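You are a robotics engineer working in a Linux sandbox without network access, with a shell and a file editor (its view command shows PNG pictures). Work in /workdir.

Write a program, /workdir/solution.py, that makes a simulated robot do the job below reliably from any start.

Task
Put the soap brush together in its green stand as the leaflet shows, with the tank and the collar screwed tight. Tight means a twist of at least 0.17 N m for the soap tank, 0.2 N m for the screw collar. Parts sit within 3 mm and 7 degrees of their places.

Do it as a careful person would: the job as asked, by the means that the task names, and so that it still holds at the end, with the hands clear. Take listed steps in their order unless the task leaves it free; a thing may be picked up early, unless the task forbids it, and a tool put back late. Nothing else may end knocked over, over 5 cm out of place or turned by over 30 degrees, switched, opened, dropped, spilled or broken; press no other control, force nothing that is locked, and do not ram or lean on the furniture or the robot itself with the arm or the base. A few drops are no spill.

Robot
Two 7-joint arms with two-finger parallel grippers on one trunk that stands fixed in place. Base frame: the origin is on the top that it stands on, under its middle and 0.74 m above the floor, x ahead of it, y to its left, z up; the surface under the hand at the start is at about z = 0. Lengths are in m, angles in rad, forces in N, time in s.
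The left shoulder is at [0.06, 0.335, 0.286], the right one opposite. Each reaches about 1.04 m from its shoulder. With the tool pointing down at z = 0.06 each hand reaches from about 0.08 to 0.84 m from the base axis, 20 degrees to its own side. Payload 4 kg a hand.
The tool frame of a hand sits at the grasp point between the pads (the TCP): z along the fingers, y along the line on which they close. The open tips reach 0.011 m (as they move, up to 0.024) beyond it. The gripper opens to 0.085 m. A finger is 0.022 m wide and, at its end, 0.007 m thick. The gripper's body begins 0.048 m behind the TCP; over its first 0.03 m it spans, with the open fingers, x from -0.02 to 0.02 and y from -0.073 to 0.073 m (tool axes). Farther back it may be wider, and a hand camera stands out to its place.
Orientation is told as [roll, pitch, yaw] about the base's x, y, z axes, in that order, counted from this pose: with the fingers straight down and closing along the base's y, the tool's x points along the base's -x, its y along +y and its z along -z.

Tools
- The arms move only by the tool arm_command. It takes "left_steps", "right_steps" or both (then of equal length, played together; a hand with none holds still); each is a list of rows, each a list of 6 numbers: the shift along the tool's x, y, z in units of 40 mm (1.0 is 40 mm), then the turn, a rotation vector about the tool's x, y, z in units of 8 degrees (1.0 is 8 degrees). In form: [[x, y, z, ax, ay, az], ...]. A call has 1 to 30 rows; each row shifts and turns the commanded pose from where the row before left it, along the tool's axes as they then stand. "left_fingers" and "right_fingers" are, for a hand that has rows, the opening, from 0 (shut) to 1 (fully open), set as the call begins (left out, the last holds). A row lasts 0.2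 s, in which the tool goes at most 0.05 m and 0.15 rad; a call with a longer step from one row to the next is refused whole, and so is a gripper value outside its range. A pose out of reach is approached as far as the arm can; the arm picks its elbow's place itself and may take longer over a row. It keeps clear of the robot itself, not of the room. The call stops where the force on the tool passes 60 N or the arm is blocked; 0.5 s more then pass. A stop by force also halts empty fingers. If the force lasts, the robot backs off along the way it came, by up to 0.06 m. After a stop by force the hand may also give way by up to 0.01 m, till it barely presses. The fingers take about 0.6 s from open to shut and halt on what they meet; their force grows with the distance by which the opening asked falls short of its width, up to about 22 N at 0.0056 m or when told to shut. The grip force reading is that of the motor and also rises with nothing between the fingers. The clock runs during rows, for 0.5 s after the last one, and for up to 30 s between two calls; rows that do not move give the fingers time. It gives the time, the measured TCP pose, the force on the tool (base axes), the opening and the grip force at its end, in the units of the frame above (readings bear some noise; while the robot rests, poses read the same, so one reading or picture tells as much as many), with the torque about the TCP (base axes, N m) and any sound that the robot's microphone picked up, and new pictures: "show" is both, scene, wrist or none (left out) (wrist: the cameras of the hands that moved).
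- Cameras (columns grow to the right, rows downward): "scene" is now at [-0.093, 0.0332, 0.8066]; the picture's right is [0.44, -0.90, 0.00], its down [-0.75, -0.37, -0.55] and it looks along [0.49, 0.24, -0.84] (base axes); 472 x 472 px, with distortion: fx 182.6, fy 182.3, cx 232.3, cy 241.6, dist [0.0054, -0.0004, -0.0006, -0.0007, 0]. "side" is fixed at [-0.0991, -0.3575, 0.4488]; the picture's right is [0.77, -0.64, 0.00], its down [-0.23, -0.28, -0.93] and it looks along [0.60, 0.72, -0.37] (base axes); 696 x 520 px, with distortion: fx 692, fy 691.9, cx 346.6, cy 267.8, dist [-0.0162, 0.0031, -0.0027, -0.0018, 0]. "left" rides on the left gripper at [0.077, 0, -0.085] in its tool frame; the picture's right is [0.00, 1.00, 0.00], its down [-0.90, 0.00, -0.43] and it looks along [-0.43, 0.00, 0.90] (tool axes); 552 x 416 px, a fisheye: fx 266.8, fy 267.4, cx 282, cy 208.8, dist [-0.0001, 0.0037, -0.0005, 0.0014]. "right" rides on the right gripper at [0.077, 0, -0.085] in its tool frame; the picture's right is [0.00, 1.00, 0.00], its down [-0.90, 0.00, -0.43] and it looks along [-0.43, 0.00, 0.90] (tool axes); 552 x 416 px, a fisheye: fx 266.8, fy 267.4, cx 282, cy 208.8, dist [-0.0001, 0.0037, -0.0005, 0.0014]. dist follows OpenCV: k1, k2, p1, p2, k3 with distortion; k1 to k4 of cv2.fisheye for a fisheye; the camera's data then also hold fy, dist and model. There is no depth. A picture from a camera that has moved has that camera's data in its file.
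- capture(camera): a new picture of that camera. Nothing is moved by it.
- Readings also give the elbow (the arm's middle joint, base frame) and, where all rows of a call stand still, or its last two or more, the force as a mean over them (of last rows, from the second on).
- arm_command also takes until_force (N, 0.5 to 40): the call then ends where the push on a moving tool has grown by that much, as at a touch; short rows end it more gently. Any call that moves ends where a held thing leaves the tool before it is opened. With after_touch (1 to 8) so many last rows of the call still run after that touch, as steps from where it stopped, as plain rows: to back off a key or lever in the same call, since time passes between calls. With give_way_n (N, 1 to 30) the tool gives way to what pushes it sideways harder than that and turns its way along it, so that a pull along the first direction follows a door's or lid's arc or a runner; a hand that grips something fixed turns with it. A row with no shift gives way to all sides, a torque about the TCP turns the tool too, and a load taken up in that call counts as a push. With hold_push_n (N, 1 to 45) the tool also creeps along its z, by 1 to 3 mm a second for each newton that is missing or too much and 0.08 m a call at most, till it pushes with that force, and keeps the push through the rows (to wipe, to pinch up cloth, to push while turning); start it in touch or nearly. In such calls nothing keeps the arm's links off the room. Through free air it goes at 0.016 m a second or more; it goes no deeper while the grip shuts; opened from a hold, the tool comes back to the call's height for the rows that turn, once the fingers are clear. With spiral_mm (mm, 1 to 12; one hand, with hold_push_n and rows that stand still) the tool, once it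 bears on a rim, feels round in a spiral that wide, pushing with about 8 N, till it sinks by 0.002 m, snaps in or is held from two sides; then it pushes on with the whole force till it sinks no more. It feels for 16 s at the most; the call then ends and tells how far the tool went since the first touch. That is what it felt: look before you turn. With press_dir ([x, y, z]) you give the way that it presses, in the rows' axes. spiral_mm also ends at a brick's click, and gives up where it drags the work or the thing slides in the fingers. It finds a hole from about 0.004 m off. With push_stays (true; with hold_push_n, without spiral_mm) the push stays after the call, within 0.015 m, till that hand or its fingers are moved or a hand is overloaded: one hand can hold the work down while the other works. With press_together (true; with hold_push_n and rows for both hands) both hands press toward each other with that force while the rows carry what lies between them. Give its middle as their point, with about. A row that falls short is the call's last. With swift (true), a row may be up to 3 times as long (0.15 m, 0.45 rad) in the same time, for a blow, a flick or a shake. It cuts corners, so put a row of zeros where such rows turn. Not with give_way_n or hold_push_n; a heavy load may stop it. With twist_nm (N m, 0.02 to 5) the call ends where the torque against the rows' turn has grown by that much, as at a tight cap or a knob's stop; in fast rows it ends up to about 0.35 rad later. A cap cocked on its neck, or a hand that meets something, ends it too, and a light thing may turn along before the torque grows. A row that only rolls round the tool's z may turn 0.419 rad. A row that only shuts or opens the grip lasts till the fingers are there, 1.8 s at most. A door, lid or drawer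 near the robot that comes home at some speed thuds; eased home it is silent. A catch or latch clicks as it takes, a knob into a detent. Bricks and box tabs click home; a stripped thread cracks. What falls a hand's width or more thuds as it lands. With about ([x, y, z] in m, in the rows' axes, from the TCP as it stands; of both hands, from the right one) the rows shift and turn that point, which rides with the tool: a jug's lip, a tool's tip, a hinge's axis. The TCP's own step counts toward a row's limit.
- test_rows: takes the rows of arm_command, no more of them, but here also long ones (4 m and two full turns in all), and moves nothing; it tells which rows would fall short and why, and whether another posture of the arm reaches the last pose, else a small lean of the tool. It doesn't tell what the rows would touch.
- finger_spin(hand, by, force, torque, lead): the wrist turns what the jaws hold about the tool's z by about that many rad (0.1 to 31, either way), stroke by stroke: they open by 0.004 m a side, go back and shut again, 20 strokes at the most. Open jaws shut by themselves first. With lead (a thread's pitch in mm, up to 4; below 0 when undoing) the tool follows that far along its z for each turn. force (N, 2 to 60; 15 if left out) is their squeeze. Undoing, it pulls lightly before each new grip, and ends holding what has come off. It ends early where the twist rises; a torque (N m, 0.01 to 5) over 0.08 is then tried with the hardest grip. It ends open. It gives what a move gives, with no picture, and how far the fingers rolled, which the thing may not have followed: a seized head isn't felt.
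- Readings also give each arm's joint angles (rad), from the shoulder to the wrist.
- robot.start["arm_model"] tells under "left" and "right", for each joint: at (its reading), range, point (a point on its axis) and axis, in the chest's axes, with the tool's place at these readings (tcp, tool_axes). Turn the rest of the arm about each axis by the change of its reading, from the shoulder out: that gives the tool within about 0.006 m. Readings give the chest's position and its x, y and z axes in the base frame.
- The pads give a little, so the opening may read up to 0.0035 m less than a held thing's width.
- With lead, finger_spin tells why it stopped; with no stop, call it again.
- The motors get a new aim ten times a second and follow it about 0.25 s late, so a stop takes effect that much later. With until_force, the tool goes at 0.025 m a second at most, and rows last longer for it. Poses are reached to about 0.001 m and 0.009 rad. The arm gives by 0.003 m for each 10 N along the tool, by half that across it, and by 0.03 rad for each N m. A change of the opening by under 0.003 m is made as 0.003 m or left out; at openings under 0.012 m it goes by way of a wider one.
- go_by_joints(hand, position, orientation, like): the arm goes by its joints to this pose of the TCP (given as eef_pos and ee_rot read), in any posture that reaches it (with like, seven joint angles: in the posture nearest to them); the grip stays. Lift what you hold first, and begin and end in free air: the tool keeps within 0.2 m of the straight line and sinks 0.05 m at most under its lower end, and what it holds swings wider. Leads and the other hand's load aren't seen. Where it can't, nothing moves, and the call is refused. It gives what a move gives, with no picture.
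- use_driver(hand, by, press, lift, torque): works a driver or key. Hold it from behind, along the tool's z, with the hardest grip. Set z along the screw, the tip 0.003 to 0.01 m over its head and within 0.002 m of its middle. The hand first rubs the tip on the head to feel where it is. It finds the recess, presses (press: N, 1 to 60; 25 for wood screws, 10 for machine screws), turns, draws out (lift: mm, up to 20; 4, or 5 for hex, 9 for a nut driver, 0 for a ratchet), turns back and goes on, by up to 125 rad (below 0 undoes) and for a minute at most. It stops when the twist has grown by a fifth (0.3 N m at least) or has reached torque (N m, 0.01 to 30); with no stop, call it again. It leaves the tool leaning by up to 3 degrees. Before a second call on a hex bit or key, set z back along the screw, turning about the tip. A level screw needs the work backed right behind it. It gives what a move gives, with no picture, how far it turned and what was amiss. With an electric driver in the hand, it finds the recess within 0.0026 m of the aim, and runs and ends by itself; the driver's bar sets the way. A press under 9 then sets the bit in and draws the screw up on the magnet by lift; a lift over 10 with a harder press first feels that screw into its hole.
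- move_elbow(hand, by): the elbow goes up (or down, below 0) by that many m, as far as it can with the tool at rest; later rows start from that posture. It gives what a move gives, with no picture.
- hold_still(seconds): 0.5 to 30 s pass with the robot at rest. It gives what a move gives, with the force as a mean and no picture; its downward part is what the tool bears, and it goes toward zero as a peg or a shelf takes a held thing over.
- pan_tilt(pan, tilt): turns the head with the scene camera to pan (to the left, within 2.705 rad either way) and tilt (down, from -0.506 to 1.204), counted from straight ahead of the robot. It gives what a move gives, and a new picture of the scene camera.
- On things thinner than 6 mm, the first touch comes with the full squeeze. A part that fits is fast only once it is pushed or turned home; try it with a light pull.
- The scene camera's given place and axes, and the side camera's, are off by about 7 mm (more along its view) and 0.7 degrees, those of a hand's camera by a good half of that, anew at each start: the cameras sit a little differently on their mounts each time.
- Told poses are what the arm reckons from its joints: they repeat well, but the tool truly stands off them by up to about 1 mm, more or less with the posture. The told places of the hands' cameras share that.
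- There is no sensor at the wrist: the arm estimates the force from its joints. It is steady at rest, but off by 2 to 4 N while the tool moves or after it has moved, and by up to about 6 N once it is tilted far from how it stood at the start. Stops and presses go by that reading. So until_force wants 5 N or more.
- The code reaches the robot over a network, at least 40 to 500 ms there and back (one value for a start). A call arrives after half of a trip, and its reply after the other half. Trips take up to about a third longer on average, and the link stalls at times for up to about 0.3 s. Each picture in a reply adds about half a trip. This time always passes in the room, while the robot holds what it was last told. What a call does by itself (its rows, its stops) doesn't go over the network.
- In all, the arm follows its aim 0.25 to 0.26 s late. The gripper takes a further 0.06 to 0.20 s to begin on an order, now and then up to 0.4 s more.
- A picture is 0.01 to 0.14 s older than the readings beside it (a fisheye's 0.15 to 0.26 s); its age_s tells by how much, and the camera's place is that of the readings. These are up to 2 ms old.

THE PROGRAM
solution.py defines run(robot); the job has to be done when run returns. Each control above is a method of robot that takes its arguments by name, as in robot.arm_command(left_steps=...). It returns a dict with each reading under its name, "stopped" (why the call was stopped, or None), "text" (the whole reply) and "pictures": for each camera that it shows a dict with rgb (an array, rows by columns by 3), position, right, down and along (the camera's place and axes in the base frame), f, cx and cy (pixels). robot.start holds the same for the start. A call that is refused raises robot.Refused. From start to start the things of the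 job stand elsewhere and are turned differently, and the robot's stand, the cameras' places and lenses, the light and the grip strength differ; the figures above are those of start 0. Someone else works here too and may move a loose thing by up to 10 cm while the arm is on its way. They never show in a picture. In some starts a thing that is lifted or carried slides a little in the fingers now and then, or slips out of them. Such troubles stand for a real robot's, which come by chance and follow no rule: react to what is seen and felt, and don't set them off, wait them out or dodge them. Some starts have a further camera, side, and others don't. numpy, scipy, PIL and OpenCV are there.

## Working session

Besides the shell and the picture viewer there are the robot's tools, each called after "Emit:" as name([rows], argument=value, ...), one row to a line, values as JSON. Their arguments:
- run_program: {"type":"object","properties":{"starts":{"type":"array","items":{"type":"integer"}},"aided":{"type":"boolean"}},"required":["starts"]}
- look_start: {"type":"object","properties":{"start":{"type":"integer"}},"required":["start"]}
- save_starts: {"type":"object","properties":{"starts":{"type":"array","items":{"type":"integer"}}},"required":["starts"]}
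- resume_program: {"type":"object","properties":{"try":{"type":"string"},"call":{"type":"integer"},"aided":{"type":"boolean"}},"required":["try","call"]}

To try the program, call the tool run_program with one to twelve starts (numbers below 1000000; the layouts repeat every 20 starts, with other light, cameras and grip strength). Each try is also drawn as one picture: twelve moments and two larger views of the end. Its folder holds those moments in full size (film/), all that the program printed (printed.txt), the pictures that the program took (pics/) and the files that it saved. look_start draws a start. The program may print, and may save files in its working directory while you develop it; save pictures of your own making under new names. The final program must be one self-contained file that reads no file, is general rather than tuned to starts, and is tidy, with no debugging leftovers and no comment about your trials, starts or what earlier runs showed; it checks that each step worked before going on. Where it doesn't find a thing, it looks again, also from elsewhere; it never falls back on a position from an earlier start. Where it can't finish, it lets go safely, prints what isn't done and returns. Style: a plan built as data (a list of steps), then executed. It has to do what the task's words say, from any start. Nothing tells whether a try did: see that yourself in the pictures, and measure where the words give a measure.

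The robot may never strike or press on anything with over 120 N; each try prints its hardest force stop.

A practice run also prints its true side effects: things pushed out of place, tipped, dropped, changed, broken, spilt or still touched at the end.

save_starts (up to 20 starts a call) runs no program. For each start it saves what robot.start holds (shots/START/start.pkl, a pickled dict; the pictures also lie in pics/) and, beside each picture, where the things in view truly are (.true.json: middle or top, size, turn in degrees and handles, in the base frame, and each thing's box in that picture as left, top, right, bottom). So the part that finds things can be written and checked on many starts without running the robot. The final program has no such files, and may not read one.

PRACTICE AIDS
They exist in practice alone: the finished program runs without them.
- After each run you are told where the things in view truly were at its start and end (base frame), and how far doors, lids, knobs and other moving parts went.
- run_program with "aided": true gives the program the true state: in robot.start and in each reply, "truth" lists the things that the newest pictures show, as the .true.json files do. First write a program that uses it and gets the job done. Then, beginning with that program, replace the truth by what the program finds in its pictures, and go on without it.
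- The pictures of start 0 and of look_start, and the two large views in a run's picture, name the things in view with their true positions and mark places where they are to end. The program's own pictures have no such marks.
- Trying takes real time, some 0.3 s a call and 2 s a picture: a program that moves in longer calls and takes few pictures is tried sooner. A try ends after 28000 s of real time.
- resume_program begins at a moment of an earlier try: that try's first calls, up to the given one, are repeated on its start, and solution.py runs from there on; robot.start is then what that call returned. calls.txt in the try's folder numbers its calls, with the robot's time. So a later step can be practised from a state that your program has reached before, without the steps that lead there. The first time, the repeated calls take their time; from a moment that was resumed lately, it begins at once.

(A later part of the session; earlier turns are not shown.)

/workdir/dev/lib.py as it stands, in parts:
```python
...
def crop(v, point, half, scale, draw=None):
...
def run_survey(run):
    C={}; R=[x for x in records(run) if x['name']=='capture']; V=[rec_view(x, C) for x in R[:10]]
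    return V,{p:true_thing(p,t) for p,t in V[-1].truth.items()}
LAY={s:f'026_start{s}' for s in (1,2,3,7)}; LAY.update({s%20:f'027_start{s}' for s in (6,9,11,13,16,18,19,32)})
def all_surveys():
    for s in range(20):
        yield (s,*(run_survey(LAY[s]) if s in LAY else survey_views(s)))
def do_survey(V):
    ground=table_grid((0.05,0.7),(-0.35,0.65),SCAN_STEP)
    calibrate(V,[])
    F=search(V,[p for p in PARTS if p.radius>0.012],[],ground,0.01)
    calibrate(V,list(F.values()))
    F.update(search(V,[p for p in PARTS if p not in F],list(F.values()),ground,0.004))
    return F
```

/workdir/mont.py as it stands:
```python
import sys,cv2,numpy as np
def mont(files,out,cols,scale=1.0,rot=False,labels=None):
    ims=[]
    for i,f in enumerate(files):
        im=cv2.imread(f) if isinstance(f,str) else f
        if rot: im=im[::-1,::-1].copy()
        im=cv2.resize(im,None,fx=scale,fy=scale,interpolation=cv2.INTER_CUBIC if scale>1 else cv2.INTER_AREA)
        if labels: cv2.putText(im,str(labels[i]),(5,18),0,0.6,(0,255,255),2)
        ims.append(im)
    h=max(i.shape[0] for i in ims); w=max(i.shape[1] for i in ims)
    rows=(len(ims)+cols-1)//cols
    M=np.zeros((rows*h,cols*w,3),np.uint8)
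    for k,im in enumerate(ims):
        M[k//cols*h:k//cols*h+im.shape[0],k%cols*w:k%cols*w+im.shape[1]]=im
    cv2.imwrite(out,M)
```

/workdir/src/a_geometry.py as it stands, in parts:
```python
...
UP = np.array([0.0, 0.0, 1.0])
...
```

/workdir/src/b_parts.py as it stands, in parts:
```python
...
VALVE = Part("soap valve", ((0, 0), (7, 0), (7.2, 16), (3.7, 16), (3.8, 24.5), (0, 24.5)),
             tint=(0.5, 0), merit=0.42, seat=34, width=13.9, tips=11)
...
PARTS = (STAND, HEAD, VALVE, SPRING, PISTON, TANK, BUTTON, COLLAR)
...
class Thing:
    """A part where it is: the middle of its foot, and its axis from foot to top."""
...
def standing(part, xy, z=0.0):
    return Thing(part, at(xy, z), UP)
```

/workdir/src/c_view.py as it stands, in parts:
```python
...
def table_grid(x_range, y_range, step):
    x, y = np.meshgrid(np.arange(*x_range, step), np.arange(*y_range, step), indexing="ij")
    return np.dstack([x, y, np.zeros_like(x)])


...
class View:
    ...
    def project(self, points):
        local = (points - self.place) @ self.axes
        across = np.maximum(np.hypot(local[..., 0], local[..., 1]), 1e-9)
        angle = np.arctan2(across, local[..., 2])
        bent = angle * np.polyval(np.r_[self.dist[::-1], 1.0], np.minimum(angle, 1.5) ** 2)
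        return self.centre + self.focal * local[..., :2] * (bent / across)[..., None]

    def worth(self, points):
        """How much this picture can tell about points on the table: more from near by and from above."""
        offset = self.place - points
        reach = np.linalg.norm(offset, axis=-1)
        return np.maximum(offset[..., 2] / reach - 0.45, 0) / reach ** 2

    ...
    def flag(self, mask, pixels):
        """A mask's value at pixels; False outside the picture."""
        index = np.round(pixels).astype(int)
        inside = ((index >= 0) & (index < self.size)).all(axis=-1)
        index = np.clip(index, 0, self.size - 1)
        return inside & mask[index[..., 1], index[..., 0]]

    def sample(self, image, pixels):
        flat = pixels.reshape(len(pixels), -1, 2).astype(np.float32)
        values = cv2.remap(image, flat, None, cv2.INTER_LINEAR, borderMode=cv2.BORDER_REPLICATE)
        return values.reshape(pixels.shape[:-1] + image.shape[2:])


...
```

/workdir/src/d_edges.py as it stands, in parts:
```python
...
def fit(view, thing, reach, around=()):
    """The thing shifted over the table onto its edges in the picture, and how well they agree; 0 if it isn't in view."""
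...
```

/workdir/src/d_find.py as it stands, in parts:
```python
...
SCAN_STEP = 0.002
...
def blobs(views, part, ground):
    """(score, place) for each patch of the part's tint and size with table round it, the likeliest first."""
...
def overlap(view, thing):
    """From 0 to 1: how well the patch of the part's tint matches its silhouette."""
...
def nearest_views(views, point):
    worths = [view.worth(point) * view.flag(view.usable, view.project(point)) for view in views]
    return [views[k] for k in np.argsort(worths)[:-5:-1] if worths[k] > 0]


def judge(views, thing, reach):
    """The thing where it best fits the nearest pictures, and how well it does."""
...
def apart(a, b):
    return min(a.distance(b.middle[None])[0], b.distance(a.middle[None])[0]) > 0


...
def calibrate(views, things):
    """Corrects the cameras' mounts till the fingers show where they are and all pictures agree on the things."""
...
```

```bash
cd /workdir && cat src/d_find.py src/e_motion.py src/f_plans.py
```

```text
# ---------------------------------------------------------------- finding the parts

SCAN_STEP = 0.002
TINT_SCALE = np.array([1, 2.5], np.float32)


def likeness(tints, part):
    """For each pixel, from 0 to 1: whether it has the part's tint, and whether it has any but the table's."""
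    tints, wanted = tints * TINT_SCALE, np.array(part.tint, np.float32) * TINT_SCALE
    size = np.linalg.norm(wanted)
    along, off = tints @ wanted / size, np.abs(tints @ [wanted[1], -wanted[0]]) / size
    like = (np.clip((along / size - 0.25) / 0.45, 0, 1) * np.clip(3.5 - along / size, 0, 1)
            * np.clip(2 - off / (0.08 + 0.25 * np.abs(along)), 0, 1))
    return like.astype(np.float32), np.clip(np.hypot(along, off) / 0.1 - 0.7, 0, 1).astype(np.float32)


def band(inner, outer):
    """A kernel that averages over a ring."""
    count = math.ceil(outer / SCAN_STEP)
    radius = np.hypot(*np.mgrid[-count:count + 1, -count:count + 1]) * SCAN_STEP
    kernel = ((radius >= inner) & (radius <= outer)).astype(np.float32)
    return kernel / kernel.sum()


def blobs(views, part, ground):
    """(score, place) for each patch of the part's tint and size with table round it, the likeliest first."""
    core, ring = band(0, 0.85 * part.radius), band(1.25 * part.radius + 0.004, 1.25 * part.radius + 0.012)
    points = ground + 0.6 * part.height * UP
    total, weight = 0.0, 1.0
    for view in views:
        pixels = view.project(points)
        seen = view.flag(view.usable, pixels).astype(np.float32)
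        like, foreign = (view.sample(image, pixels) * seen for image in likeness(view.tints, part))
        core_seen, ring_seen = cv2.filter2D(seen, -1, core), cv2.filter2D(seen, -1, ring)
        inside = cv2.filter2D(like, -1, core) / (core_seen + 1e-3)
        outside = cv2.filter2D(like + foreign, -1, ring) / (2 * ring_seen + 1e-3)
        worth = view.worth(points) * (core_seen > 0.9) * (ring_seen > 0.5)
        total, weight = total + worth * inside * (1 - outside), weight + worth
    scores = total / weight
    peaks = (scores == ndimage.maximum_filter(scores, 9)) & (scores > 0.2)
    return sorted(zip(scores[peaks], ground[peaks]), key=lambda blob: -blob[0])


def overlap(view, thing):
    """From 0 to 1: how well the patch of the part's tint matches its silhouette."""
    round_ = across_axis(thing.axis, np.linspace(0, 2 * math.pi, 21))
    rings = view.project(np.array([thing.foot + (r * round_ + z * thing.axis) * MM for r, z in thing.part.outline]))
    border = 0.012 * view.focal[0] / np.linalg.norm(thing.middle - view.place)
    low = np.clip(rings.min(axis=(0, 1)) - border, 0, view.size - 1).astype(int)
    high = np.clip(rings.max(axis=(0, 1)) + border, low + 1, view.size).astype(int)
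    window = np.s_[low[1]:high[1], low[0]:high[0]]
    shape = np.zeros((high - low)[::-1], np.uint8)
    rings = np.round((rings - low) * 16).astype(np.int32)
    for a, b in zip(rings, np.roll(rings, 1, axis=0)):
        for patch in np.stack([a[:-1], a[1:], b[1:], b[:-1]], axis=1):
            cv2.fillConvexPoly(shape, patch, 1, shift=4)
    near = view.usable[window] & (cv2.distanceTransform(1 - shape, cv2.DIST_L2, 3) < border)
    like = likeness(view.tints[window], thing.part)[0]
    return (like * shape)[near].sum() / (np.maximum(like, shape)[near].sum() + 1)


def nearest_views(views, point):
    worths = [view.worth(point) * view.flag(view.usable, view.project(point)) for view in views]
    return [views[k] for k in np.argsort(worths)[:-5:-1] if worths[k] > 0]


def judge(views, thing, reach):
    """The thing where it best fits the nearest pictures, and how well it does."""
    fits = [(view, *fit(view, thing, reach)) for view in nearest_views(views, thing.middle)]
    fits = [(fitted.foot, agreement * overlap(view, fitted)) for view, fitted, agreement in fits if agreement]
    if not fits:
        return thing, 0.0
    feet, merits = zip(*fits)
    return Thing(thing.part, np.median(feet, axis=0), thing.axis), np.mean(merits)


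def apart(a, b):
    return min(a.distance(b.middle[None])[0], b.distance(a.middle[None])[0]) > 0


def search(views, parts, known, ground, reach):
    """Those of the parts that the pictures show standing on this piece of the table, clear of the known things."""
    options = []
    for part in parts:
        found = [(standing(part, place), score) for score, place in blobs(views, part, ground)]
        found = [(thing, score) for thing, score in found if all(apart(thing, other) for other in known)][:4]
        judged = [(*judge(views, thing, reach), score) for thing, score in found]
        options.append([(thing, merit * score) for thing, merit, score in judged] + [(None, 0.55 * part.merit)])
    choices = (choice for choice in product(*options)
               if all(apart(a, b) for a, b in combinations([thing for thing, _ in choice if thing], 2)))
    return {thing.part: thing for thing, _ in max(choices, key=lambda choice: sum(m for _, m in choice)) if thing}


def calibrate(views, things):
    """Corrects the cameras' mounts till the fingers show where they are and all pictures agree on the things."""
    cameras = list({view.camera: None for view in views})
    fingers = [sight for camera, side in product(cameras, (-1, 1))
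               for sight in sight_finger([view for view in views if view.camera is camera], side)]
    fits = [(view, k, *fit(view, thing, 0.005)) for view, (k, thing) in product(views, enumerate(things))]
    sights = [(view, k, view.project(fitted.middle)) for view, k, fitted, agreement in fits if agreement > 0.3]

    def miss(view, point, pixel):
        return (view.project(point) - pixel) / view.focal * np.linalg.norm(point - view.place) / MM

    def misses(unknowns):
        mounts, shifts = np.split(unknowns, [6 * len(cameras)])
        for camera, mount in zip(cameras, mounts.reshape(-1, 6)):
            camera.mount = mount * MM
        for view in views:
            view.remount()
        middles = [thing.middle + at(shift, 0) * MM for thing, shift in zip(things, shifts.reshape(-1, 2))]
        return np.concatenate([*(miss(*sight) / 0.2 for sight in fingers),
                               *(miss(view, middles[k], pixel) / 0.7 for view, k, pixel in sights),
                               mounts / np.tile([3, 3, 5, 6, 6, 6], len(cameras)), shifts / 20])

    start = np.r_[np.ravel([camera.mount / MM for camera in cameras]), np.zeros(2 * len(things))]
    solved = least_squares(misses, start, loss="soft_l1", f_scale=2).x
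    misses(solved)
    for thing, shift in zip(things, solved[6 * len(cameras):].reshape(-1, 2)):
        thing.foot = thing.foot + at(shift, 0) * MM


# ---------------------------------------------------------------- motion

ROW_SHIFT, ROW_TURN = 0.04, math.radians(8)
STILL = [0.0] * 6
PARKED = {"left": ((0.33, 0.64, 0.34), 1.4), "right": ((0.33, -0.48, 0.34), -1.4)}


class Rig:
    """The robot, its latest readings, and what is known of the table."""

    def __init__(self, robot):
        self.robot, self.readings = robot, robot.start
        self.arms = [Arm(self, hand) for hand in HANDS]
        self.room, self.things = None, {}
        head = np.array(robot.start["pictures"]["scene"]["position"])
        self.mast = np.array([(*(head * t), 0.045) for t in np.linspace(0, 1, 16)])

    def other(self, arm):
        return self.arms[1 - self.arms.index(arm)]

    def clearance(self, spheres, ignore=()):
        """The least gap between these spheres and the room, the mast or a part."""
        gaps = [thing.distance(spheres[:, :3]) for part, thing in self.things.items() if part not in ignore]
        gaps.append(self.room.distance(spheres[:, :3]) if self.room else spheres[:, 2] - Room.TALLEST)
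        return min((np.min(gaps, axis=0) - spheres[:, 3]).min(), gap_between(spheres, self.mast))


class Arm:
    def __init__(self, rig, hand):
        self.rig, self.hand = rig, hand
        self.kinematics = Kinematics(rig.robot.start, hand)
        self.camera = Camera(rig.robot.start["pictures"][hand], self.position, self.axes)
        self.load = None        # the held part as a Thing in the tool frame
        self.aim = (self.position, self.axes)

    def reading(self, name):
        return np.array(self.rig.readings[f"{self.hand}_{name}"], float)

    position = property(lambda self: self.reading("eef_pos"))
    axes = property(lambda self: axes_from_angles(self.reading("ee_rot")))
    joints = property(lambda self: self.reading("joint angles"))
    width = property(lambda self: float(self.reading("width")))

    def spheres(self, posture, opening=None):
        """The forearm, the hand and its load at a posture."""
        tcp, axes, joints, _ = self.kinematics.forward(posture)
        hand = hand_spheres(self.width if opening is None else opening)
        if self.load:
            hand = np.vstack([hand, self.load.spheres()])
        return np.vstack([link_spheres(joints, tcp), placed(hand, tcp, axes)])

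    def look(self):
        picture = self.rig.robot.capture(camera=self.hand)["pictures"][self.hand]
        return View(picture, self.camera, self.position, self.axes, self.width)

    def command(self, rows, opening=None, **options):
        """Plays rows, 30 to a call; returns why they were stopped, or None."""
        if opening is not None:
            options[f"{self.hand}_fingers"] = float(np.clip(opening / FULL_OPENING, 0, 1))
        for first in range(0, len(rows), 30):
            options[f"{self.hand}_steps"] = np.array(rows[first:first + 30], float).tolist()
            self.rig.readings = self.rig.robot.arm_command(**options)
            if self.rig.readings["stopped"]:
                break
        return self.rig.readings["stopped"]

    def set_opening(self, opening):
        self.command([STILL] * 2, opening)
        return self.width

    def slide(self, position, axes=None, step=0.04, turn_step=0.13, **options):
        """A straight move with a steady turn from the pose last commanded; returns why it was stopped, or None."""
        start, start_axes = self.aim
        axes = start_axes if axes is None else axes
        shift, turn = start_axes.T @ (position - start), Rotation.from_matrix(start_axes.T @ axes).as_rotvec()
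        count = max(1, math.ceil(np.linalg.norm(shift) / step), math.ceil(np.linalg.norm(turn) / turn_step))
        rows = [np.r_[Rotation.from_rotvec(-turn * k / count).apply(shift) / ROW_SHIFT, turn / ROW_TURN] / count
                for k in range(count)]
        stopped = self.command(rows, **options)
        self.aim = (position, axes)
        if stopped:
            way = unit(position - start)
            self.aim = (start + way * (way @ (self.position - start)), self.axes if turn @ turn > 1e-3 else axes)
        if np.linalg.norm(self.aim[0] - self.position) > 0.008:
            self.aim = (self.position, self.axes)
        return stopped

    def rise(self, by, **options):
        return self.slide(self.aim[0] + by * UP, **options)

    def wiggle(self, radius, press):
        """Goes once round a small circle, aimed this much lower than the tool stands."""
        position, axes = self.aim
        circle = [radius * level(angle) - press * UP for angle in np.arange(7) * math.pi / 3]
        shifts = np.diff([np.zeros(3), *circle, -press * UP], axis=0)
        self.command([np.r_[axes.T @ shift / ROW_SHIFT, 0, 0, 0] for shift in shifts])
        self.aim = (position - press * UP, axes)

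    def raised(self, posture, height):
        """A like posture with the tool at that height, drawn in or out as far as the reach asks."""
        tcp, axes, _, _ = self.kinematics.forward(posture)
        if tcp[2] >= height:
            return posture
        outward = at(tcp - self.kinematics.shoulder, 0)
        toward_middle = unit(outward) * np.sign(0.45 - np.linalg.norm(outward))
        for give in (0, 0.05, 0.1, 0.15):
            lifted = self.kinematics.refine(at(tcp, height) + give * toward_middle, axes, posture)
            if lifted is not None and self.kinematics.margin(lifted) > 0.03 and abs(lifted - posture).max() < 1.5:
                return lifted
        return posture

    def route(self, goal):
        """Postures on the way to the goal: the lowest way that keeps clear of everything."""
        other = self.rig.other(self)
        other_arm = other.spheres(other.joints)

        def gap(posture):
            spheres = self.spheres(posture)
            return min(self.rig.clearance(spheres), gap_between(spheres, other_arm),
                       (spheres[:, 2] - spheres[:, 3]).min())

        start = self.joints
        enough = min(0.02, gap(start) - 0.003, gap(goal) - 0.003)
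        ways = []
        for height in (0.0, 0.13, 0.17, 0.22, 0.28, 0.34, 0.42):
            stops = [start, self.raised(start, height), self.raised(goal, height), goal]
            least = min(gap(q) for a, b in zip(stops, stops[1:]) for q in steps_between(a, b, 0.04, 0.25))
            ways.append((least, stops))
            if least >= enough:
                return stops
        least, stops = max(ways, key=lambda way: way[0])
        if least < min(enough, 0.005):
            raise Trouble(f"no clear way for the {self.hand} arm")
        return stops

    def travel(self, goal):
        """Goes to a posture in short hops of the joints; returns why it was stopped, or None."""
        stops = self.route(goal)
        for a, b in zip(stops, stops[1:]):
            for posture in steps_between(a, b, 0.7, 3.2) if abs(b - a).max() > 0.002 else ():
                tcp, axes, _, _ = self.kinematics.forward(posture)
                self.rig.readings = self.rig.robot.go_by_joints(
                    hand=self.hand, position=tcp.tolist(), orientation=angles_from_axes(axes).tolist(),
                    like=posture.tolist())
                if self.rig.readings["stopped"]:
                    self.aim = (self.position, self.axes)
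                    return self.rig.readings["stopped"]
                self.aim = (tcp, axes)
        return None

    def go(self, position, axes):
        postures = self.kinematics.postures(np.array(position, float), axes)
        if not postures:
            raise Trouble(f"a place is out of the {self.hand} hand's reach")
        return self.travel(postures[0])

    def park(self):
        position, heading = PARKED[self.hand]
        if np.linalg.norm(self.position - position) > 0.02:
            self.go(position, tool_axes(heading))


def steps_between(start, goal, step, roll_step):
    """Postures after the start, up to the goal."""
    change = np.abs(goal - start)
    count = max(1, math.ceil(change[:6].max() / step), math.ceil(change[6] / roll_step))
    return np.linspace(start, goal, count + 1)[1:]


# ---------------------------------------------------------------- choosing grasps

HEADINGS = np.arange(24) * math.pi / 12
TILTS = (0.0, 0.2, -0.2, 0.35, -0.35)
AMPLE = 0.015           # a gap that needs no bettering
LOOK_BACK = 0.04        # with a part in hand the camera looks from this far aside
HOLDER_TILT, HOLDER_TIPS, HOLDER_REACH = 1.187, 0.0245, 0.012
STROKE = 0.9


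def open_for(part):
    return min(FULL_OPENING, part.width * MM + 0.026)


def grip_pose(part, foot, heading, tilt=0.0):
    """Where the tool holds a standing part."""
    axes = tool_axes(heading, tilt)
    contact = min(0.007, (part.height - part.tips * MM) / 2)
    height = part.tips * MM + 0.011 * abs(math.sin(tilt)) + contact * math.cos(tilt)
    return foot + height * UP - (tip_reach(part.width * MM) - contact) * axes[:, 2], axes


def holder_pose(xy, heading):
    """Where the tool holds the seated bristle head from the side, just over the stand's rim."""
    axes = tool_axes(heading, HOLDER_TILT)
    corner = at(xy, HOLDER_TIPS) + HOLDER_REACH * level(heading)
    return corner + 0.011 * axes[:, 0] - tip_reach(HEAD.width * MM) * axes[:, 2], axes


def follow(arm, poses, branch=0):
    """Like postures for a run of poses; None if one of them is out of reach."""
    first = arm.kinematics.postures(*poses[0])
    postures = first[branch:branch + 1]
    for pose in poses[1:] if postures else ():
        posture = arm.kinematics.refine(*pose, postures[-1])
        if posture is None or arm.kinematics.margin(posture) < 0.05:
            return None
        postures.append(posture)
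    return postures or None


def ways(arm, poses_for, opening, ignore):
    """(merit, heading, wrist roll) for each heading at which the arm can take a run of poses."""
    found = []
    for heading in HEADINGS:
        postures = follow(arm, poses_for(heading))
        if postures:
            gap = min(arm.rig.clearance(arm.spheres(q, opening), ignore) for q in postures)
            margin = min(arm.kinematics.margin(q) for q in postures)
            found.append((min(gap, AMPLE) + 0.05 * min(gap, 0.04) + 0.002 * min(margin, 0.5), heading, postures[0][6]))
    return found
```

```bash
cd /workdir && cat dev/job_aided.py dev/job_survey.py dev/recorder.py dev/lib.py dev/p14.py
```

```text
SURVEY = [("left", (0.33, 0.36, 0.32), 1.9), ("left", *PARKED["left"]),
          ("right", (0.25, 0.05, 0.30), 2.9), ("right", (0.33, 0.10, 0.30), 1.57), ("right", (0.585, -0.12, 0.35), 0.0),
          ("right", (0.32, -0.05, 0.30), -0.9), ("right", *PARKED["right"]),
          ("left", (0.585, 0.36, 0.35), 0.0), ("left", (0.585, 0.10, 0.35), 0.0), ("left", (0.33, 0.17, 0.30), -1.57)]

class Job:
    def __init__(s, robot):
        s.R = robot; s.rig = Rig(robot); s.stack = [STAND]
    def look(s, arm, tag):
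        s.R.tag = tag; v = arm.look(); s.update(); return v
    def update(s):
        for n, x in s.R.truth.items():
            p = TRUE[n]
            if any(a.load and a.load.part is p for a in s.rig.arms): s.rig.things.pop(p, None)
            else: s.rig.things[p] = standing(p, x['centre'], x['centre'][2] - p.height / 2 if p in s.stack else 0)
    def true(s, part): return [x for n, x in s.R.truth.items() if TRUE[n] is part][0]
    def top(s): return max(s.rig.things[p].foot[2] + p.height for p in s.stack)
    def survey(s):
        arms = dict(zip(HANDS, s.rig.arms)); views = []
        for arm in s.rig.arms: arm.slide(at(arm.position, max(arm.position[2], 0.32)))
        for hand, p, h in SURVEY:
            arms[hand].go(p, tool_axes(h)); views.append(s.look(arms[hand], 'survey'))
        s.rig.room = Room(views, s.rig.things.values())
    def pick_poses(s, part, h, tilt):
        p, R = grip_pose(part, s.rig.things[part].foot, h, tilt)
        return [(p + (part.height - part.tips * MM + 0.06) * UP, R), (p + 0.03 * UP, R), (p, R)]
    def place_poses(s, part, h, tilt, xy=None):
        xy = s.rig.things[s.stack[min(1, len(s.stack) - 1)]].foot if xy is None else xy
        p, R = grip_pose(part, at(xy, 0), h, tilt)
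        return [(p + (s.top() + 0.03) * UP - LOOK_BACK * level(h), R), (p + (s.top() + 0.012) * UP, R), (p + (part.seat + part.thread) * MM * UP, R)]
    def choose(s, part):
        found = []
        for tilt in TILTS:
            for arm in s.rig.arms:
                A = ways(arm, lambda h: s.pick_poses(part, h, tilt), open_for(part), [part])
                B = A and ways(arm, lambda h: s.place_poses(part, h, tilt), open_for(part), s.stack + [part])
                bonus = (0.002 if np.linalg.norm(arm.position - PARKED[arm.hand][0]) > 0.05 else 0) - 0.02 * abs(tilt)
                found += [(min(a[0], b[0]) + bonus - 0.0005 * (abs(a[2] - arm.joints[6]) + 2 * abs(a[2] - b[2])), arm.hand, tilt, a, b) for a in A for b in B]
            if found and max(found)[0] > AMPLE - 0.002: break
        if not found: raise Trouble('no grasp for ' + part.name)
        s.R.note('CHOOSE', part.name, max(found)[1:3], np.round(max(found)[3:], 3).tolist())
        _, hand, tilt, a, b = max(found)
        return s.rig.arms[HANDS.index(hand)], tilt, a[1], b[1]
    def fit(s, part):
        for attempt in range(5):
            arm, tilt, h0, h1 = s.choose(part)
            s.rig.other(arm).park()
            foot = s.rig.things[part].foot
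            arm.set_opening(open_for(part))
            arm.go(*s.pick_poses(part, h0, tilt)[0])
            s.look(arm, 'hover ' + part.name)
            if np.linalg.norm(s.rig.things[part].foot - foot) > 0.008: s.R.note('MOVED at hover', part.name); continue
            p, R = s.pick_poses(part, h0, tilt)[-1]
            arm.slide(p + (part.height - part.tips * MM + 0.012) * UP, R)
            s.look(arm, 'close ' + part.name)
            if np.linalg.norm(s.rig.things[part].foot - foot) > 0.008:
                s.R.note('MOVED at close', part.name); arm.slide(p + 0.1 * UP); continue
            if arm.slide(p, R, until_force=8): s.R.note('BLOCKED', part.name); arm.slide(p + 0.1 * UP); s.look(arm, 'blocked ' + part.name); continue
            w = arm.set_opening(0.0185 if part.soft else 0)
            if abs(w - part.width * MM) > 0.004:
                s.R.note('MISSED', part.name); s.look(arm, 'missed ' + part.name); arm.set_opening(open_for(part)); arm.slide(p + 0.1 * UP); s.look(arm, 'after ' + part.name); continue
            thing = s.rig.things.pop(part)
            arm.load = Thing(part, arm.axes.T @ (thing.foot - arm.position), arm.axes.T @ UP)
            def inhand(tag):
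                s.look(arm, tag + ' ' + part.name); x = s.true(part)
                d = arm.axes.T @ (np.array(x['centre']) - arm.position) - arm.load.middle
                s.R.note('INHAND', tag, part.name, np.round(d * 1000, 1), x['tilt'], arm.width)
                if np.linalg.norm(d) > 0.02: raise Trouble('dropped %s %s %s' % (part.name, tag, x))
                return d
            inhand('gripped')
            arm.slide(p + 0.075 * UP); inhand('lifted')
            arm.go(*s.place_poses(part, h1, tilt)[0]); inhand('aside')
            poses = s.place_poses(part, h1, tilt)
            arm.slide(*poses[1]); d = inhand('over')
            if np.linalg.norm(d) > 0.0018: s.R.note('SLID', part.name)
            p, R = s.place_poses(part, h1, tilt)[2]
            if np.linalg.norm(d) > 0.0018: p = p - R @ d; arm.slide(at(p, arm.position[2]), R)
            out = []
            for r in (1, 1.5, 2.5, 3.5, 3.5, 0):
                arm.slide(p - 0.003 * UP, R, step=0.0025, until_force=6)
                z = arm.position[2]; out.append(round(float(z - p[2]) * 1000, 1))
                if z - p[2] < 0.0017 or not r: break
                arm.wiggle(r * MM, 0.0025); out.append(('w', round(float(arm.position[2] - z) * 1000, 1)))
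                if z - arm.position[2] < 0.0015: arm.rise(0.004)
            s.R.note('SEAT', part.name, out)
            inhand('seated')
            arm.set_opening(min(FULL_OPENING, part.width * MM + 0.016)); arm.load = None; s.stack.append(part)
            arm.slide(at(arm.position, 0) + poses[0][0][2] * UP + (0.02 + part.height / 2) * UP)
            s.look(arm, 'after ' + part.name)
            x = s.true(part); s.R.note('RESULT', part.name, x)
            if abs(x['centre'][2] - part.height / 2 - (part.seat + part.thread) * MM) > 0.002 or x['tilt'] > 6: raise Trouble('not seated %s' % x)
            return
        raise Trouble('gave up ' + part.name)
    def holder_poses(s, xy, h):
        p, R = holder_pose(xy, h); back = p - 0.02 * level(h)
        return [(back + (s.top() + 0.01) * UP, R), (back + 0.04 * UP, R), (back, R), (p, R)]
    def turner_pose(s, part, xy, h, sunk):
        tips = 66 * MM if part is TANK else (part.seat + part.thread + part.tips) * MM - sunk
        return at(xy, tips + tip_reach(part.width * MM)), tool_axes(h)
    def screw_plan(s, part):
        xy = s.rig.things[HEAD].foot; found = []
        for holder in s.rig.arms:
            turner = s.rig.other(holder)
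            for h in np.arange(36) * math.pi / 18:
                p, _ = s.turner_pose(part, xy, h, 0)
                T = follow(turner, [(p + 0.08 * UP, tool_axes(h + STROKE / 2))] + [(p, tool_axes(h + k * STROKE / 2)) for k in (1, 0, -1)])
                for branch in (0, 1) if T else ():
                    H = follow(holder, s.holder_poses(xy, h), branch)
                    if not H: continue
                    a = min(s.rig.clearance(holder.spheres(q, FULL_OPENING), s.stack) for q in H)
                    b = min(s.rig.clearance(turner.spheres(q, 0.07), s.stack) for q in T)
                    A, B = holder.spheres(H[-1]), turner.spheres(T[2])
                    c = min(gap_between(A[:10], B), gap_between(A, B[:10]))
                    m = min(holder.kinematics.margin(q) for q in H)
                    found.append((min(a, b, c, 0.03) + 0.01 * min(m, 0.4) - 0.001 * np.abs(H[0] - holder.joints)[[4, 6]].max(), holder.hand, round(h, 3), branch, round(a, 3), round(b, 3), round(c, 3), round(m, 2), H[0].round(2).tolist(), H, T))
        found.sort(key=lambda f: -f[0])
        for f in found[:4]: s.R.note('SCREWPLAN', *f[:9])
        if not found or found[0][0] < 0.003: raise Trouble('no screw plan')
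        return found[0]
    def screw(s, part):
        f = s.screw_plan(part); holder = s.rig.arms[HANDS.index(f[1])]; turner = s.rig.other(holder); h = f[2]; H, T = f[9:]
        turner.park(); holder.set_opening(FULL_OPENING); holder.travel(H[0])
        s.look(holder, 'holder over ' + part.name)
        xy = s.rig.things[HEAD].foot; poses = s.holder_poses(xy, h)
        holder.slide(*poses[0]); a = holder.slide(*poses[2], until_force=8); s.look(holder, 'holder down ' + part.name); b = holder.slide(*poses[3], until_force=8)
        if a or b: raise Trouble('holder blocked')
        holder.set_opening(0); s.look(holder, 'holder grip ' + part.name)
        opening = part.width * MM + 0.012
        turner.set_opening(opening + 0.008); turner.travel(T[0]); s.look(turner, 'turner over ' + part.name)
        xy = s.rig.things[part].foot; total = 0
        p, R = s.turner_pose(part, xy, h + STROKE / 2, 0)
        turner.slide(p + 0.04 * UP, R)
        if turner.slide(p, R, until_force=8): raise Trouble('turner blocked')
        for stroke in range(24):
            turner.slide(*s.turner_pose(part, xy, h + STROKE / 2, min(part.thread * MM, total / 2 / math.pi * PITCH)))
            turner.set_opening(0); R0 = turner.axes
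            stop = turner.slide(turner.aim[0] - 0.001 * UP, tool_axes(h - STROKE / 2), turn_step=0.075, twist_nm=0.25)
            got = Rotation.from_matrix(R0.T @ turner.axes).as_rotvec()[2]
            tight = False
            if stop:
                s.R.note('TWIST', turner.reading('torque'), holder.reading('torque'))
                if STROKE - got > 0.1:
                    tight = turner.slide(turner.aim[0], tool_axes(h + STROKE / 2 - min(STROKE, got + 0.45)), turn_step=0.015, twist_nm=0.3)
                    s.R.note('TWIST2', turner.reading('torque'), holder.reading('torque'))
                    got = Rotation.from_matrix(R0.T @ turner.axes).as_rotvec()[2]
            total += got; s.R.note('STROKE', stroke, round(math.degrees(total)))
            turner.set_opening(opening)
            if stroke % 5 == 0 or tight: s.look(holder, 'holder stroke ' + part.name)
            if tight: break
        turner.slide(turner.position + 0.08 * UP); s.look(turner, 'turner after ' + part.name); turner.park()
        holder.set_opening(FULL_OPENING); holder.slide(*poses[2]); holder.slide(*poses[0]); s.look(holder, 'holder after ' + part.name); holder.park()
        s.R.note('SCREWED', part.name, round(math.degrees(total)), s.true(part))

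def run(robot):
    R = Recorder(robot); job = Job(R)
    try:
        job.survey()
        for part in PARTS[1:]:
            job.fit(part)
            if part.thread: job.screw(part)
        print('done')
    except (Trouble, robot.Refused) as e:
        print('TROUBLE', str(e)[:150]); R.note('TROUBLE', e)
        for arm in job.rig.arms: job.look(arm, 'trouble')


SURVEY = [("left", (0.33, 0.36, 0.32), 1.9), ("left", *PARKED["left"]),
          ("right", (0.25, 0.05, 0.30), 2.9), ("right", (0.33, 0.10, 0.30), 1.57), ("right", (0.55, -0.12, 0.35), 0.0),
          ("right", (0.32, -0.05, 0.30), -0.9), ("right", *PARKED["right"]),
          ("left", (0.55, 0.36, 0.35), 0.0), ("left", (0.55, 0.10, 0.35), 0.0), ("left", (0.33, 0.17, 0.30), -1.57)]

def run(robot):
    R = Recorder(robot); rig = Rig(R); R.tag = 'survey'
    arms = dict(zip(HANDS, rig.arms)); views = []
    for arm in rig.arms: arm.slide(at(arm.position, max(arm.position[2], 0.32)))
    for hand, p, h in SURVEY:
        arms[hand].go(p, tool_axes(h)); views.append(arms[hand].look())
    print(rig.readings['time_s'])


# ---- development only: records calls and pictures, and replays them on a resume
import pickle, time as _time, os as _os
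TRUE = dict(zip(["brush stand","bristle head","soap valve","pump spring","pump piston","soap tank","pump button","screw collar"], PARTS))
def _pack(o):
    return {**o, 'pictures': {c: {**p, 'rgb': cv2.imencode('.png', p['rgb'])[1].tobytes()} for c, p in (o.get('pictures') or {}).items()}}
def _unpack(o):
    return {**o, 'pictures': {c: {**p, 'rgb': cv2.imdecode(np.frombuffer(p['rgb'], np.uint8), -1)} for c, p in o['pictures'].items()}}
def _records(path):
    with open(path, 'rb') as f:
        while True:
            try: yield pickle.load(f)
            except EOFError: return
class Recorder:
    def __init__(s, robot, replay=None):
        s.r = robot; s.start = robot.start; s.Refused = robot.Refused; s.n = 0; s.t0 = _time.time()
        s.log = open('log.txt', 'w', buffering=1); s.out = open('replies.pkl', 'wb'); s.truth = {}; s.tag = ''; s.seen = {}; s.old = []
        if replay or s.start.get('time_s') != 0:
            run, call = replay or open('/workdir/dev/resume.txt').read().split()
            s.old = [x for x in _records('/workdir/runs/%s/replies.pkl' % run) if x['n'] <= int(call)]
            s.start = _unpack(s.old.pop(0)['reply'])
        s.last = s.start; s.note_truth(s.start)
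        pickle.dump(dict(n=0, name='start', reply=_pack(s.start)), s.out)
    def note(s, *a): print(*a, file=s.log)
    def note_truth(s, o):
        for x in o.get('truth') or []:
            if x['name'] in TRUE: s.truth[x['name']] = x
    def changes(s):
        out = []
        for n, x in s.truth.items():
            now = (*[round(v * 1000) for v in x['centre']], round(x['yaw']), x['tilt'])
            if s.seen.get(n) != now: out.append('%s%s' % (n.split()[1], str(now).replace(' ', ''))); s.seen[n] = now
        return ' '.join(out)
    def __getattr__(s, name):
        def call(**k):
            s.n += 1
            try:
                if s.old:
                    x = s.old.pop(0); assert x['name'] == name, ('replay differs', s.n, name, x['name'])
                    if x['reply'] is None: raise s.Refused('replayed')
                    o = _unpack(x['reply'])
                else: o = getattr(s.r, name)(**k)
            except s.Refused as e:
                pickle.dump(dict(n=s.n, name=name, args=k, reply=None), s.out); s.note(s.n, name, 'REFUSED', e); raise
            s.note_truth(o)
            if 'time_s' in o: s.last = o
            pickle.dump(dict(n=s.n, name=name, args=k, tag=s.tag, reply=_pack(o), truth=dict(s.truth), readings={a: b for a, b in s.last.items() if a.startswith(HANDS)}), s.out); s.out.flush()
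            if name == 'capture': s.note(s.n, 'PIC', k['camera'], s.tag, 'wall %.0f' % (_time.time() - s.t0), s.changes())
            elif 'time_s' in o:
                h = k.get('hand') or ('left' if 'left_steps' in k else 'right')
                opts = ' '.join('%s=%.3g' % (a.split('_')[-1], b) for a, b in k.items() if isinstance(b, (int, float)))
                extra = [l for l in o['text'].split('\n') if l and not l.startswith(('stopped', 'left_', 'right_', 'chest', 'head', 'time', 'left joints', 'right joints'))]
                s.note(s.n, 't%.0f' % o['time_s'], name[:3], h[0], len(k.get(h + '_steps', ())), opts, *np.round(np.array(o[h + '_eef_pos']) * 1000, 1), 'r', *o[h + '_ee_rot'], 'F', *o[h + '_wrist_force'], 'Tz', o[h + '_torque'][2], 'w', o[h + '_width'], o[h + '_finger_force'], 'q3', o[h + '_joint angles'][2], ('STOP ' + o['stopped'][8:].split('; the commanded')[0].replace('the force on the tool changed by as much as was asked', 'force')) if o['stopped'] else '', extra or '', s.changes())
            return o
        return call
import glob, pickle, sys, os
sys.path.insert(0, '/workdir')
from mont import mont
for f in sorted(glob.glob('/workdir/src/[a-z]_*.py')):
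    exec(compile(open(f).read(), f, 'exec'))
TRUE = dict(zip(["brush stand","bristle head","soap valve","pump spring","pump piston","soap tank","pump button","screw collar"], PARTS))
def true_things(t):
    return {TRUE[x['name']]: standing(TRUE[x['name']], x['centre'], x['foot_top_z'][0]) for x in (t or []) if x['name'] in TRUE}
def survey_views(s):
    S = pickle.load(open(f'/workdir/runs/020_start{s}/survey.pkl', 'rb'))
    V = []; T = {}; C = {}
    for x in S:
        T.update(true_things(x['truth']))
        if x['hand'] == 'scene': continue
        p, R = np.array(x['pos']), axes_from_angles(x['rot']); v = View(x['pic'], C.setdefault(x['hand'], Camera(x['pic'], p, R)), p, R, 0.0851)
        v.rgb = x['pic']['rgb']; v.hand = x['hand']; V.append(v)
    return V, T
SS = [0,1,2,4,5,7,8,10,12,14,15,17]
def height_picture(room, things):
    im = cv2.applyColorMap((room.heights / 0.28 * 255).astype(np.uint8), cv2.COLORMAP_TURBO)
    im = cv2.resize(im, None, fx=3, fy=3, interpolation=cv2.INTER_NEAREST)
    for t in things:
        cv2.circle(im, (int((t.foot[1] - room.Y[0]) / room.CELL * 3 + 1.5), int((t.foot[0] - room.X[0]) / room.CELL * 3 + 1.5)), int(t.part.radius / room.CELL * 3), (255, 255, 255), 1)
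    return im[::-1, ::-1].copy()
exec(open('/workdir/dev/recorder.py').read())
def records(run): return list(_records(f'/workdir/runs/{run}/replies.pkl'))
def rec_view(x, C):
    h = x['args']['camera']; r = x['readings']; pic = _unpack(x['reply'])['pictures'][h]
    p, R = np.array(r[h + '_eef_pos']), axes_from_angles(r[h + '_ee_rot'])
    v = View(pic, C.setdefault(h, Camera(pic, p, R)), p, R, r[h + '_width'])
    v.rgb = pic['rgb']; v.hand = h; v.tag = x['tag']; v.n = x['n']; v.truth = {TRUE[n]: t for n, t in x['truth'].items()}; v.width = r[h + '_width']
    return v
def true_thing(part, x):
    return Thing(part, np.array(x['centre']) - UP * part.height / 2, UP)
def crop(v, point, half, scale, draw=None):
    c = np.round(v.project(np.array(point))).astype(int)
    im = cv2.copyMakeBorder(v.rgb[..., ::-1].copy(), 400, 400, 400, 400, cv2.BORDER_CONSTANT)
    c = np.clip(c, -200, 700)
    im = im[c[1] + 400 - half:c[1] + 400 + half, c[0] + 400 - half:c[0] + 400 + half]
    im = cv2.resize(im, None, fx=scale, fy=scale, interpolation=cv2.INTER_CUBIC)
    for pts, col in draw or ():
        for p in (pts - c + half + 0.5) * scale - 0.5:
            cv2.circle(im, (int(round(p[0])), int(round(p[1]))), 1, col, -1)
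    return im
def best_offset(sk, reach, step=1.0):
    g=np.arange(-reach,reach+1e-6,step); G=np.dstack(np.meshgrid(g,g)).reshape(-1,2)
    o=G[np.argmax(sk.strength(sk.pixels+G[:,None]))]
    for st in (0.4,0.12):
        g=np.arange(-3,4)*st; G=o+np.dstack(np.meshgrid(g,g)).reshape(-1,2)
        o=G[np.argmax(sk.strength(sk.pixels+G[:,None]))]
    return o, sk.agreement((sk.pixels+o)[None])[0]
import time
def run_survey(run):
    C={}; R=[x for x in records(run) if x['name']=='capture']; V=[rec_view(x, C) for x in R[:10]]
    return V,{p:true_thing(p,t) for p,t in V[-1].truth.items()}
LAY={s:f'026_start{s}' for s in (1,2,3,7)}; LAY.update({s%20:f'027_start{s}' for s in (6,9,11,13,16,18,19,32)})
def all_surveys():
    for s in range(20):
        yield (s,*(run_survey(LAY[s]) if s in LAY else survey_views(s)))
def do_survey(V):
    ground=table_grid((0.05,0.7),(-0.35,0.65),SCAN_STEP)
    calibrate(V,[])
    F=search(V,[p for p in PARTS if p.radius>0.012],[],ground,0.01)
    calibrate(V,list(F.values()))
    F.update(search(V,[p for p in PARTS if p not in F],list(F.values()),ground,0.004))
    return F
exec(open('/workdir/dev/lib.py').read())
ims=[];out={}
for s,V,T in all_surveys():
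    t0=time.time(); F=do_survey(V); t1=time.time(); room=Room(V,F.values())
    print(s,len(F),[round(float(np.linalg.norm(F[p].foot-T[p].foot))*1000,1) for p in PARTS if p in F],round(t1-t0,1),round(time.time()-t1,1))
    ims.append(height_picture(room,T.values())[30:370,60:500]); out[s]=(room.heights,[F[p].foot for p in PARTS])
mont(ims,'/workdir/m.png',4,labels=list(range(20))); pickle.dump(out,open('/workdir/dev/rooms.pkl','wb'))
```

```bash
cd /workdir && cat > dev/p15.py <<'E'
exec(open('/workdir/dev/lib.py').read())
V,T=run_survey(LAY[6])
ground=table_grid((0.05,0.7),(-0.35,0.65),SCAN_STEP)
F=do_survey(V)
print([p.name for p in F])
t=T[VALVE]; print(t.foot)
for sc,pl in blobs(V,VALVE,ground)[:8]:
    th,m=judge(V,standing(VALVE,pl),0.004); print(round(sc,2),pl.round(3),round(m,2))
ims=[]
for v in V:
    if v.worth(t.middle) and v.flag(v.lens,v.project(t.middle)):
        th,a=fit(v,t,0.004); print(v.hand,v.tcp.round(2),round(float(v.worth(t.middle)),1),v.flag(v.usable,v.project(t.middle)),round(a,2),round(overlap(v,th),2), v.sample(v.tints,v.project(t.middle)[None]))
        ims.append(crop(v,t.middle,40,5))
mont(ims,'/workdir/m.png',4)
E
python dev/p15.py
```

```text
['stand', 'bristle head', 'soap tank', 'pump button', 'screw collar', 'pump spring', 'pump piston']
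[0.547   0.413   0.00075]
0.6 [0.548 0.412 0.   ] 0.32
0.33 [ 0.376 -0.336  0.   ] 0.01
0.29 [0.348 0.516 0.   ] 0.05
0.28 [ 0.288 -0.334  0.   ] 0.01
0.28 [0.43  0.516 0.   ] 0.03
0.24 [ 0.28  -0.128  0.   ] 0.01
0.24 [ 0.338 -0.336  0.   ] -0.0
0.24 [ 0.318 -0.338  0.   ] -0.01
left [0.33 0.36 0.32] 1.9 True 0.61 0.85 [[0.824986   0.05372874]]
left [0.33 0.64 0.34] 1.0 True 0.42 0.82 [[1.0075577  0.05541819]]
right [0.25 0.05 0.3 ] 0.4 True 0.38 0.69 [[0.85888517 0.04647653]]
right [ 0.55 -0.12  0.35] 0.3 True 0.08 0.0 [[-0.42356092 -0.02045319]]
right [ 0.32 -0.05  0.3 ] 0.2 True -0.06 0.0 [[-0.31711283 -0.04453678]]
left [0.55 0.36 0.35] 2.8 True 0.5 0.81 [[0.7042513  0.04640708]]
left [0.55 0.1  0.35] 1.2 True 0.11 0.0 [[-0.4375229  -0.02404621]]
left [0.33 0.17 0.3 ] 0.9 False 0.0 0.0 [[-0.01398571  0.00741258]]
```

View /workdir/m.png

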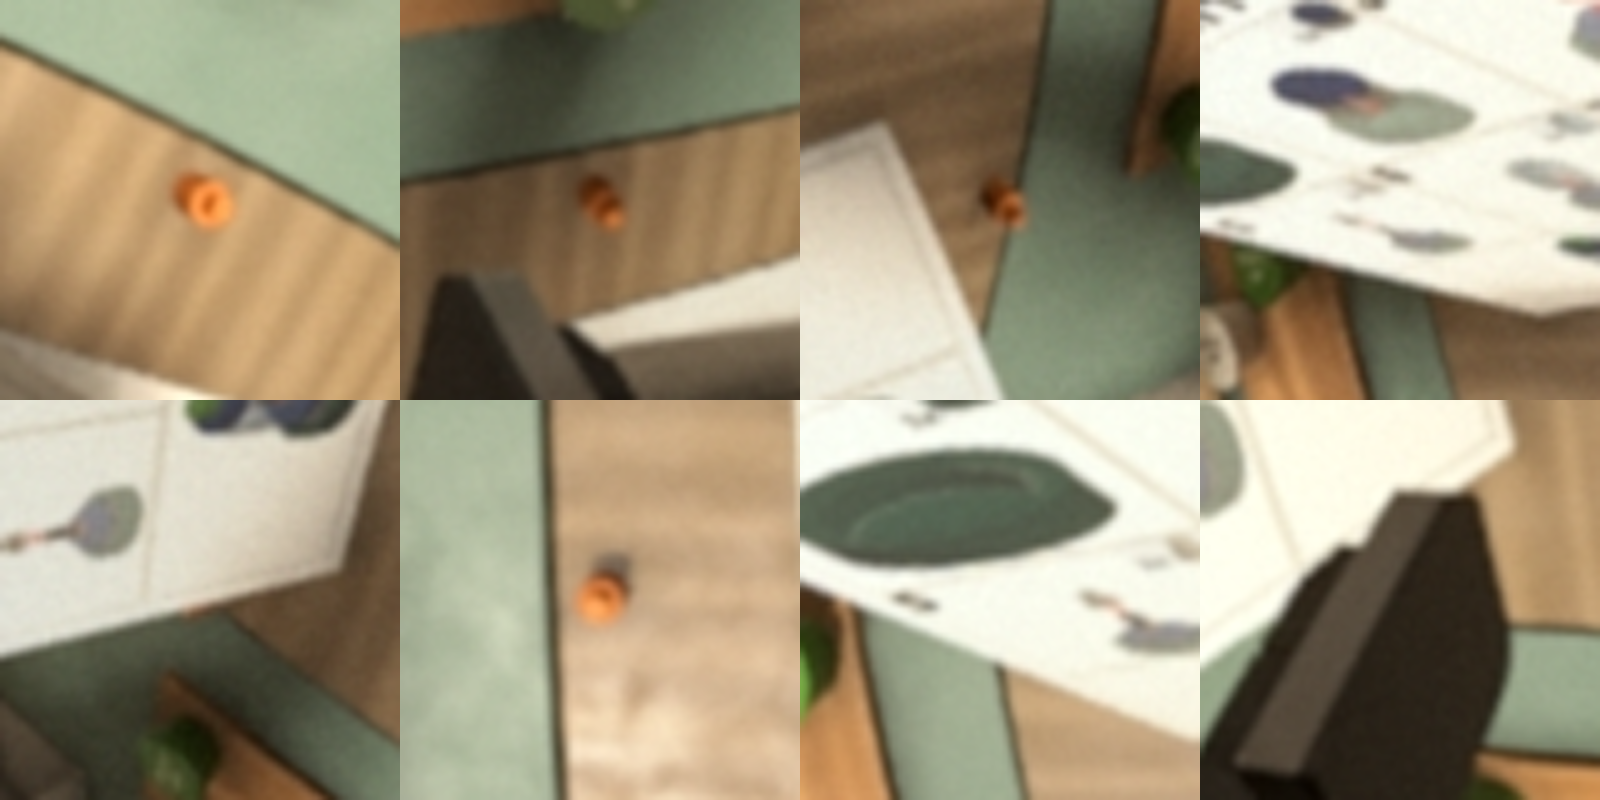

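```bash
cd /workdir && cat > dev/p15.py <<'E'
exec(open('/workdir/dev/lib.py').read())
ground=table_grid((0.05,0.7),(-0.35,0.65),SCAN_STEP)
out=[]
for s,V,T in all_surveys():
    calibrate(V,[])
    calibrate(V,[Thing(p,t.foot.copy(),UP) for p,t in T.items() if p.radius>0.012])
    for part in PARTS:
        n=0
        for sc,pl in blobs(V,part,ground):
            th=standing(part,pl)
            true=np.linalg.norm((pl-T[part].foot)[:2])<0.012
            other=[p.name for p,t in T.items() if p is not part and not apart(th,t)]
            if part.radius<0.012 and any(p.radius>0.012 and p.name in other for p in PARTS): continue
            fits=[(v,*fit(v,th,0.01 if part.radius>0.012 else 0.004)) for v in nearest_views(V,th.middle)]
            out.append((s,part.name,true,other,sc,[(a,overlap(v,f),float(v.worth(th.middle))) for v,f,a in fits if a]))
            n+=1
            if n==4: break
pickle.dump(out,open('/tmp/p15.pkl','wb'))
E
time python dev/p15.py; cat > /tmp/a.py <<'E'
import pickle,numpy as np
out=pickle.load(open('/tmp/p15.pkl','rb'))
ag={'mean':lambda f:np.mean([a*o for a,o,w in f]),'top2':lambda f:np.mean(sorted([a*o for a,o,w in f])[-2:]),'top3':lambda f:np.mean(sorted([a*o for a,o,w in f])[-3:]),'w':lambda f:np.average([a*o for a,o,w in f],weights=[w for a,o,w in f])}
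for name in dict.fromkeys(x[1] for x in out):
    for k,g in ag.items():
        t=sorted(round(x[4]*g(x[5]),2) for x in out if x[1]==name and x[2] and x[5]); f=sorted(round(x[4]*g(x[5]),2) for x in out if x[1]==name and not x[2] and not x[3] and x[5]); o=sorted(round(x[4]*g(x[5]),2) for x in out if x[1]==name and not x[2] and x[3] and x[5])
        print(name,k,len(t),'true',*t[:3],'med',np.median(t).round(2),'false',*f[-3:],'other',*o[-2:])
E
python /tmp/a.py
```

```text
stand mean 20 true 0.36 0.37 0.39 med 0.5 false 0.05 0.06 0.06 other
stand top2 20 true 0.41 0.44 0.51 med 0.57 false 0.06 0.06 0.06 other
stand top3 20 true 0.39 0.42 0.45 med 0.55 false 0.06 0.06 0.06 other
stand w 20 true 0.35 0.38 0.4 med 0.5 false 0.05 0.06 0.06 other
bristle head mean 20 true 0.45 0.49 0.51 med 0.58 false 0.04 0.05 0.05 other 0.3 0.35
bristle head top2 20 true 0.51 0.55 0.55 med 0.64 false 0.06 0.08 0.08 other 0.35 0.38
bristle head top3 20 true 0.48 0.51 0.55 med 0.62 false 0.05 0.07 0.07 other 0.32 0.36
bristle head w 20 true 0.5 0.51 0.52 med 0.6 false 0.05 0.06 0.08 other 0.3 0.34
soap valve mean 20 true 0.19 0.32 0.32 med 0.45 false 0.04 0.04 0.04 other
soap valve top2 20 true 0.28 0.36 0.41 med 0.51 false 0.06 0.06 0.07 other
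soap valve top3 20 true 0.26 0.34 0.37 med 0.48 false 0.05 0.05 0.05 other
soap valve w 20 true 0.22 0.33 0.33 med 0.46 false 0.05 0.05 0.06 other
pump spring mean 20 true 0.22 0.23 0.24 med 0.28 false 0.15 0.15 0.15 other 0.34 0.36
pump spring top2 20 true 0.25 0.27 0.3 med 0.35 false 0.2 0.21 0.21 other 0.4 0.41
pump spring top3 20 true 0.23 0.25 0.28 med 0.32 false 0.17 0.17 0.18 other 0.38 0.39
pump spring w 20 true 0.22 0.22 0.24 med 0.28 false 0.16 0.17 0.18 other 0.33 0.35
pump piston mean 20 true 0.35 0.39 0.39 med 0.46 false 0.19 0.2 0.21 other 0.19 0.2
pump piston top2 20 true 0.43 0.44 0.46 med 0.55 false 0.25 0.26 0.26 other 0.24 0.24
pump piston top3 20 true 0.4 0.41 0.45 med 0.52 false 0.22 0.23 0.23 other 0.22 0.22
pump piston w 20 true 0.37 0.39 0.4 med 0.46 false 0.22 0.23 0.24 other 0.2 0.21
soap tank mean 20 true 0.42 0.42 0.42 med 0.46 false 0.05 0.05 0.05 other 0.5 0.5
soap tank top2 20 true 0.47 0.47 0.47 med 0.49 false 0.06 0.06 0.06 other 0.54 0.59
soap tank top3 20 true 0.45 0.46 0.46 med 0.48 false 0.06 0.06 0.06 other 0.53 0.54
soap tank w 20 true 0.41 0.42 0.42 med 0.46 false 0.07 0.07 0.07 other 0.5 0.52
pump button mean 20 true 0.43 0.48 0.54 med 0.59 false 0.07 0.07 0.07 other
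pump button top2 20 true 0.45 0.53 0.57 med 0.65 false 0.08 0.08 0.09 other
pump button top3 20 true 0.44 0.51 0.55 med 0.61 false 0.08 0.08 0.08 other
pump button w 20 true 0.43 0.48 0.55 med 0.6 false 0.08 0.08 0.08 other
screw collar mean 20 true 0.5 0.51 0.51 med 0.54 false 0.02 0.02 0.02 other 0.26 0.27
screw collar top2 20 true 0.52 0.54 0.54 med 0.56 false 0.03 0.03 0.04 other 0.3 0.3
screw collar top3 20 true 0.51 0.53 0.53 med 0.55 false 0.02 0.02 0.03 other 0.28 0.29
screw collar w 20 true 0.5 0.51 0.51 med 0.54 false 0.01 0.02 0.02 other 0.24 0.26
real	1m29.683s
user	1m26.080s
sys	0m1.446s
```

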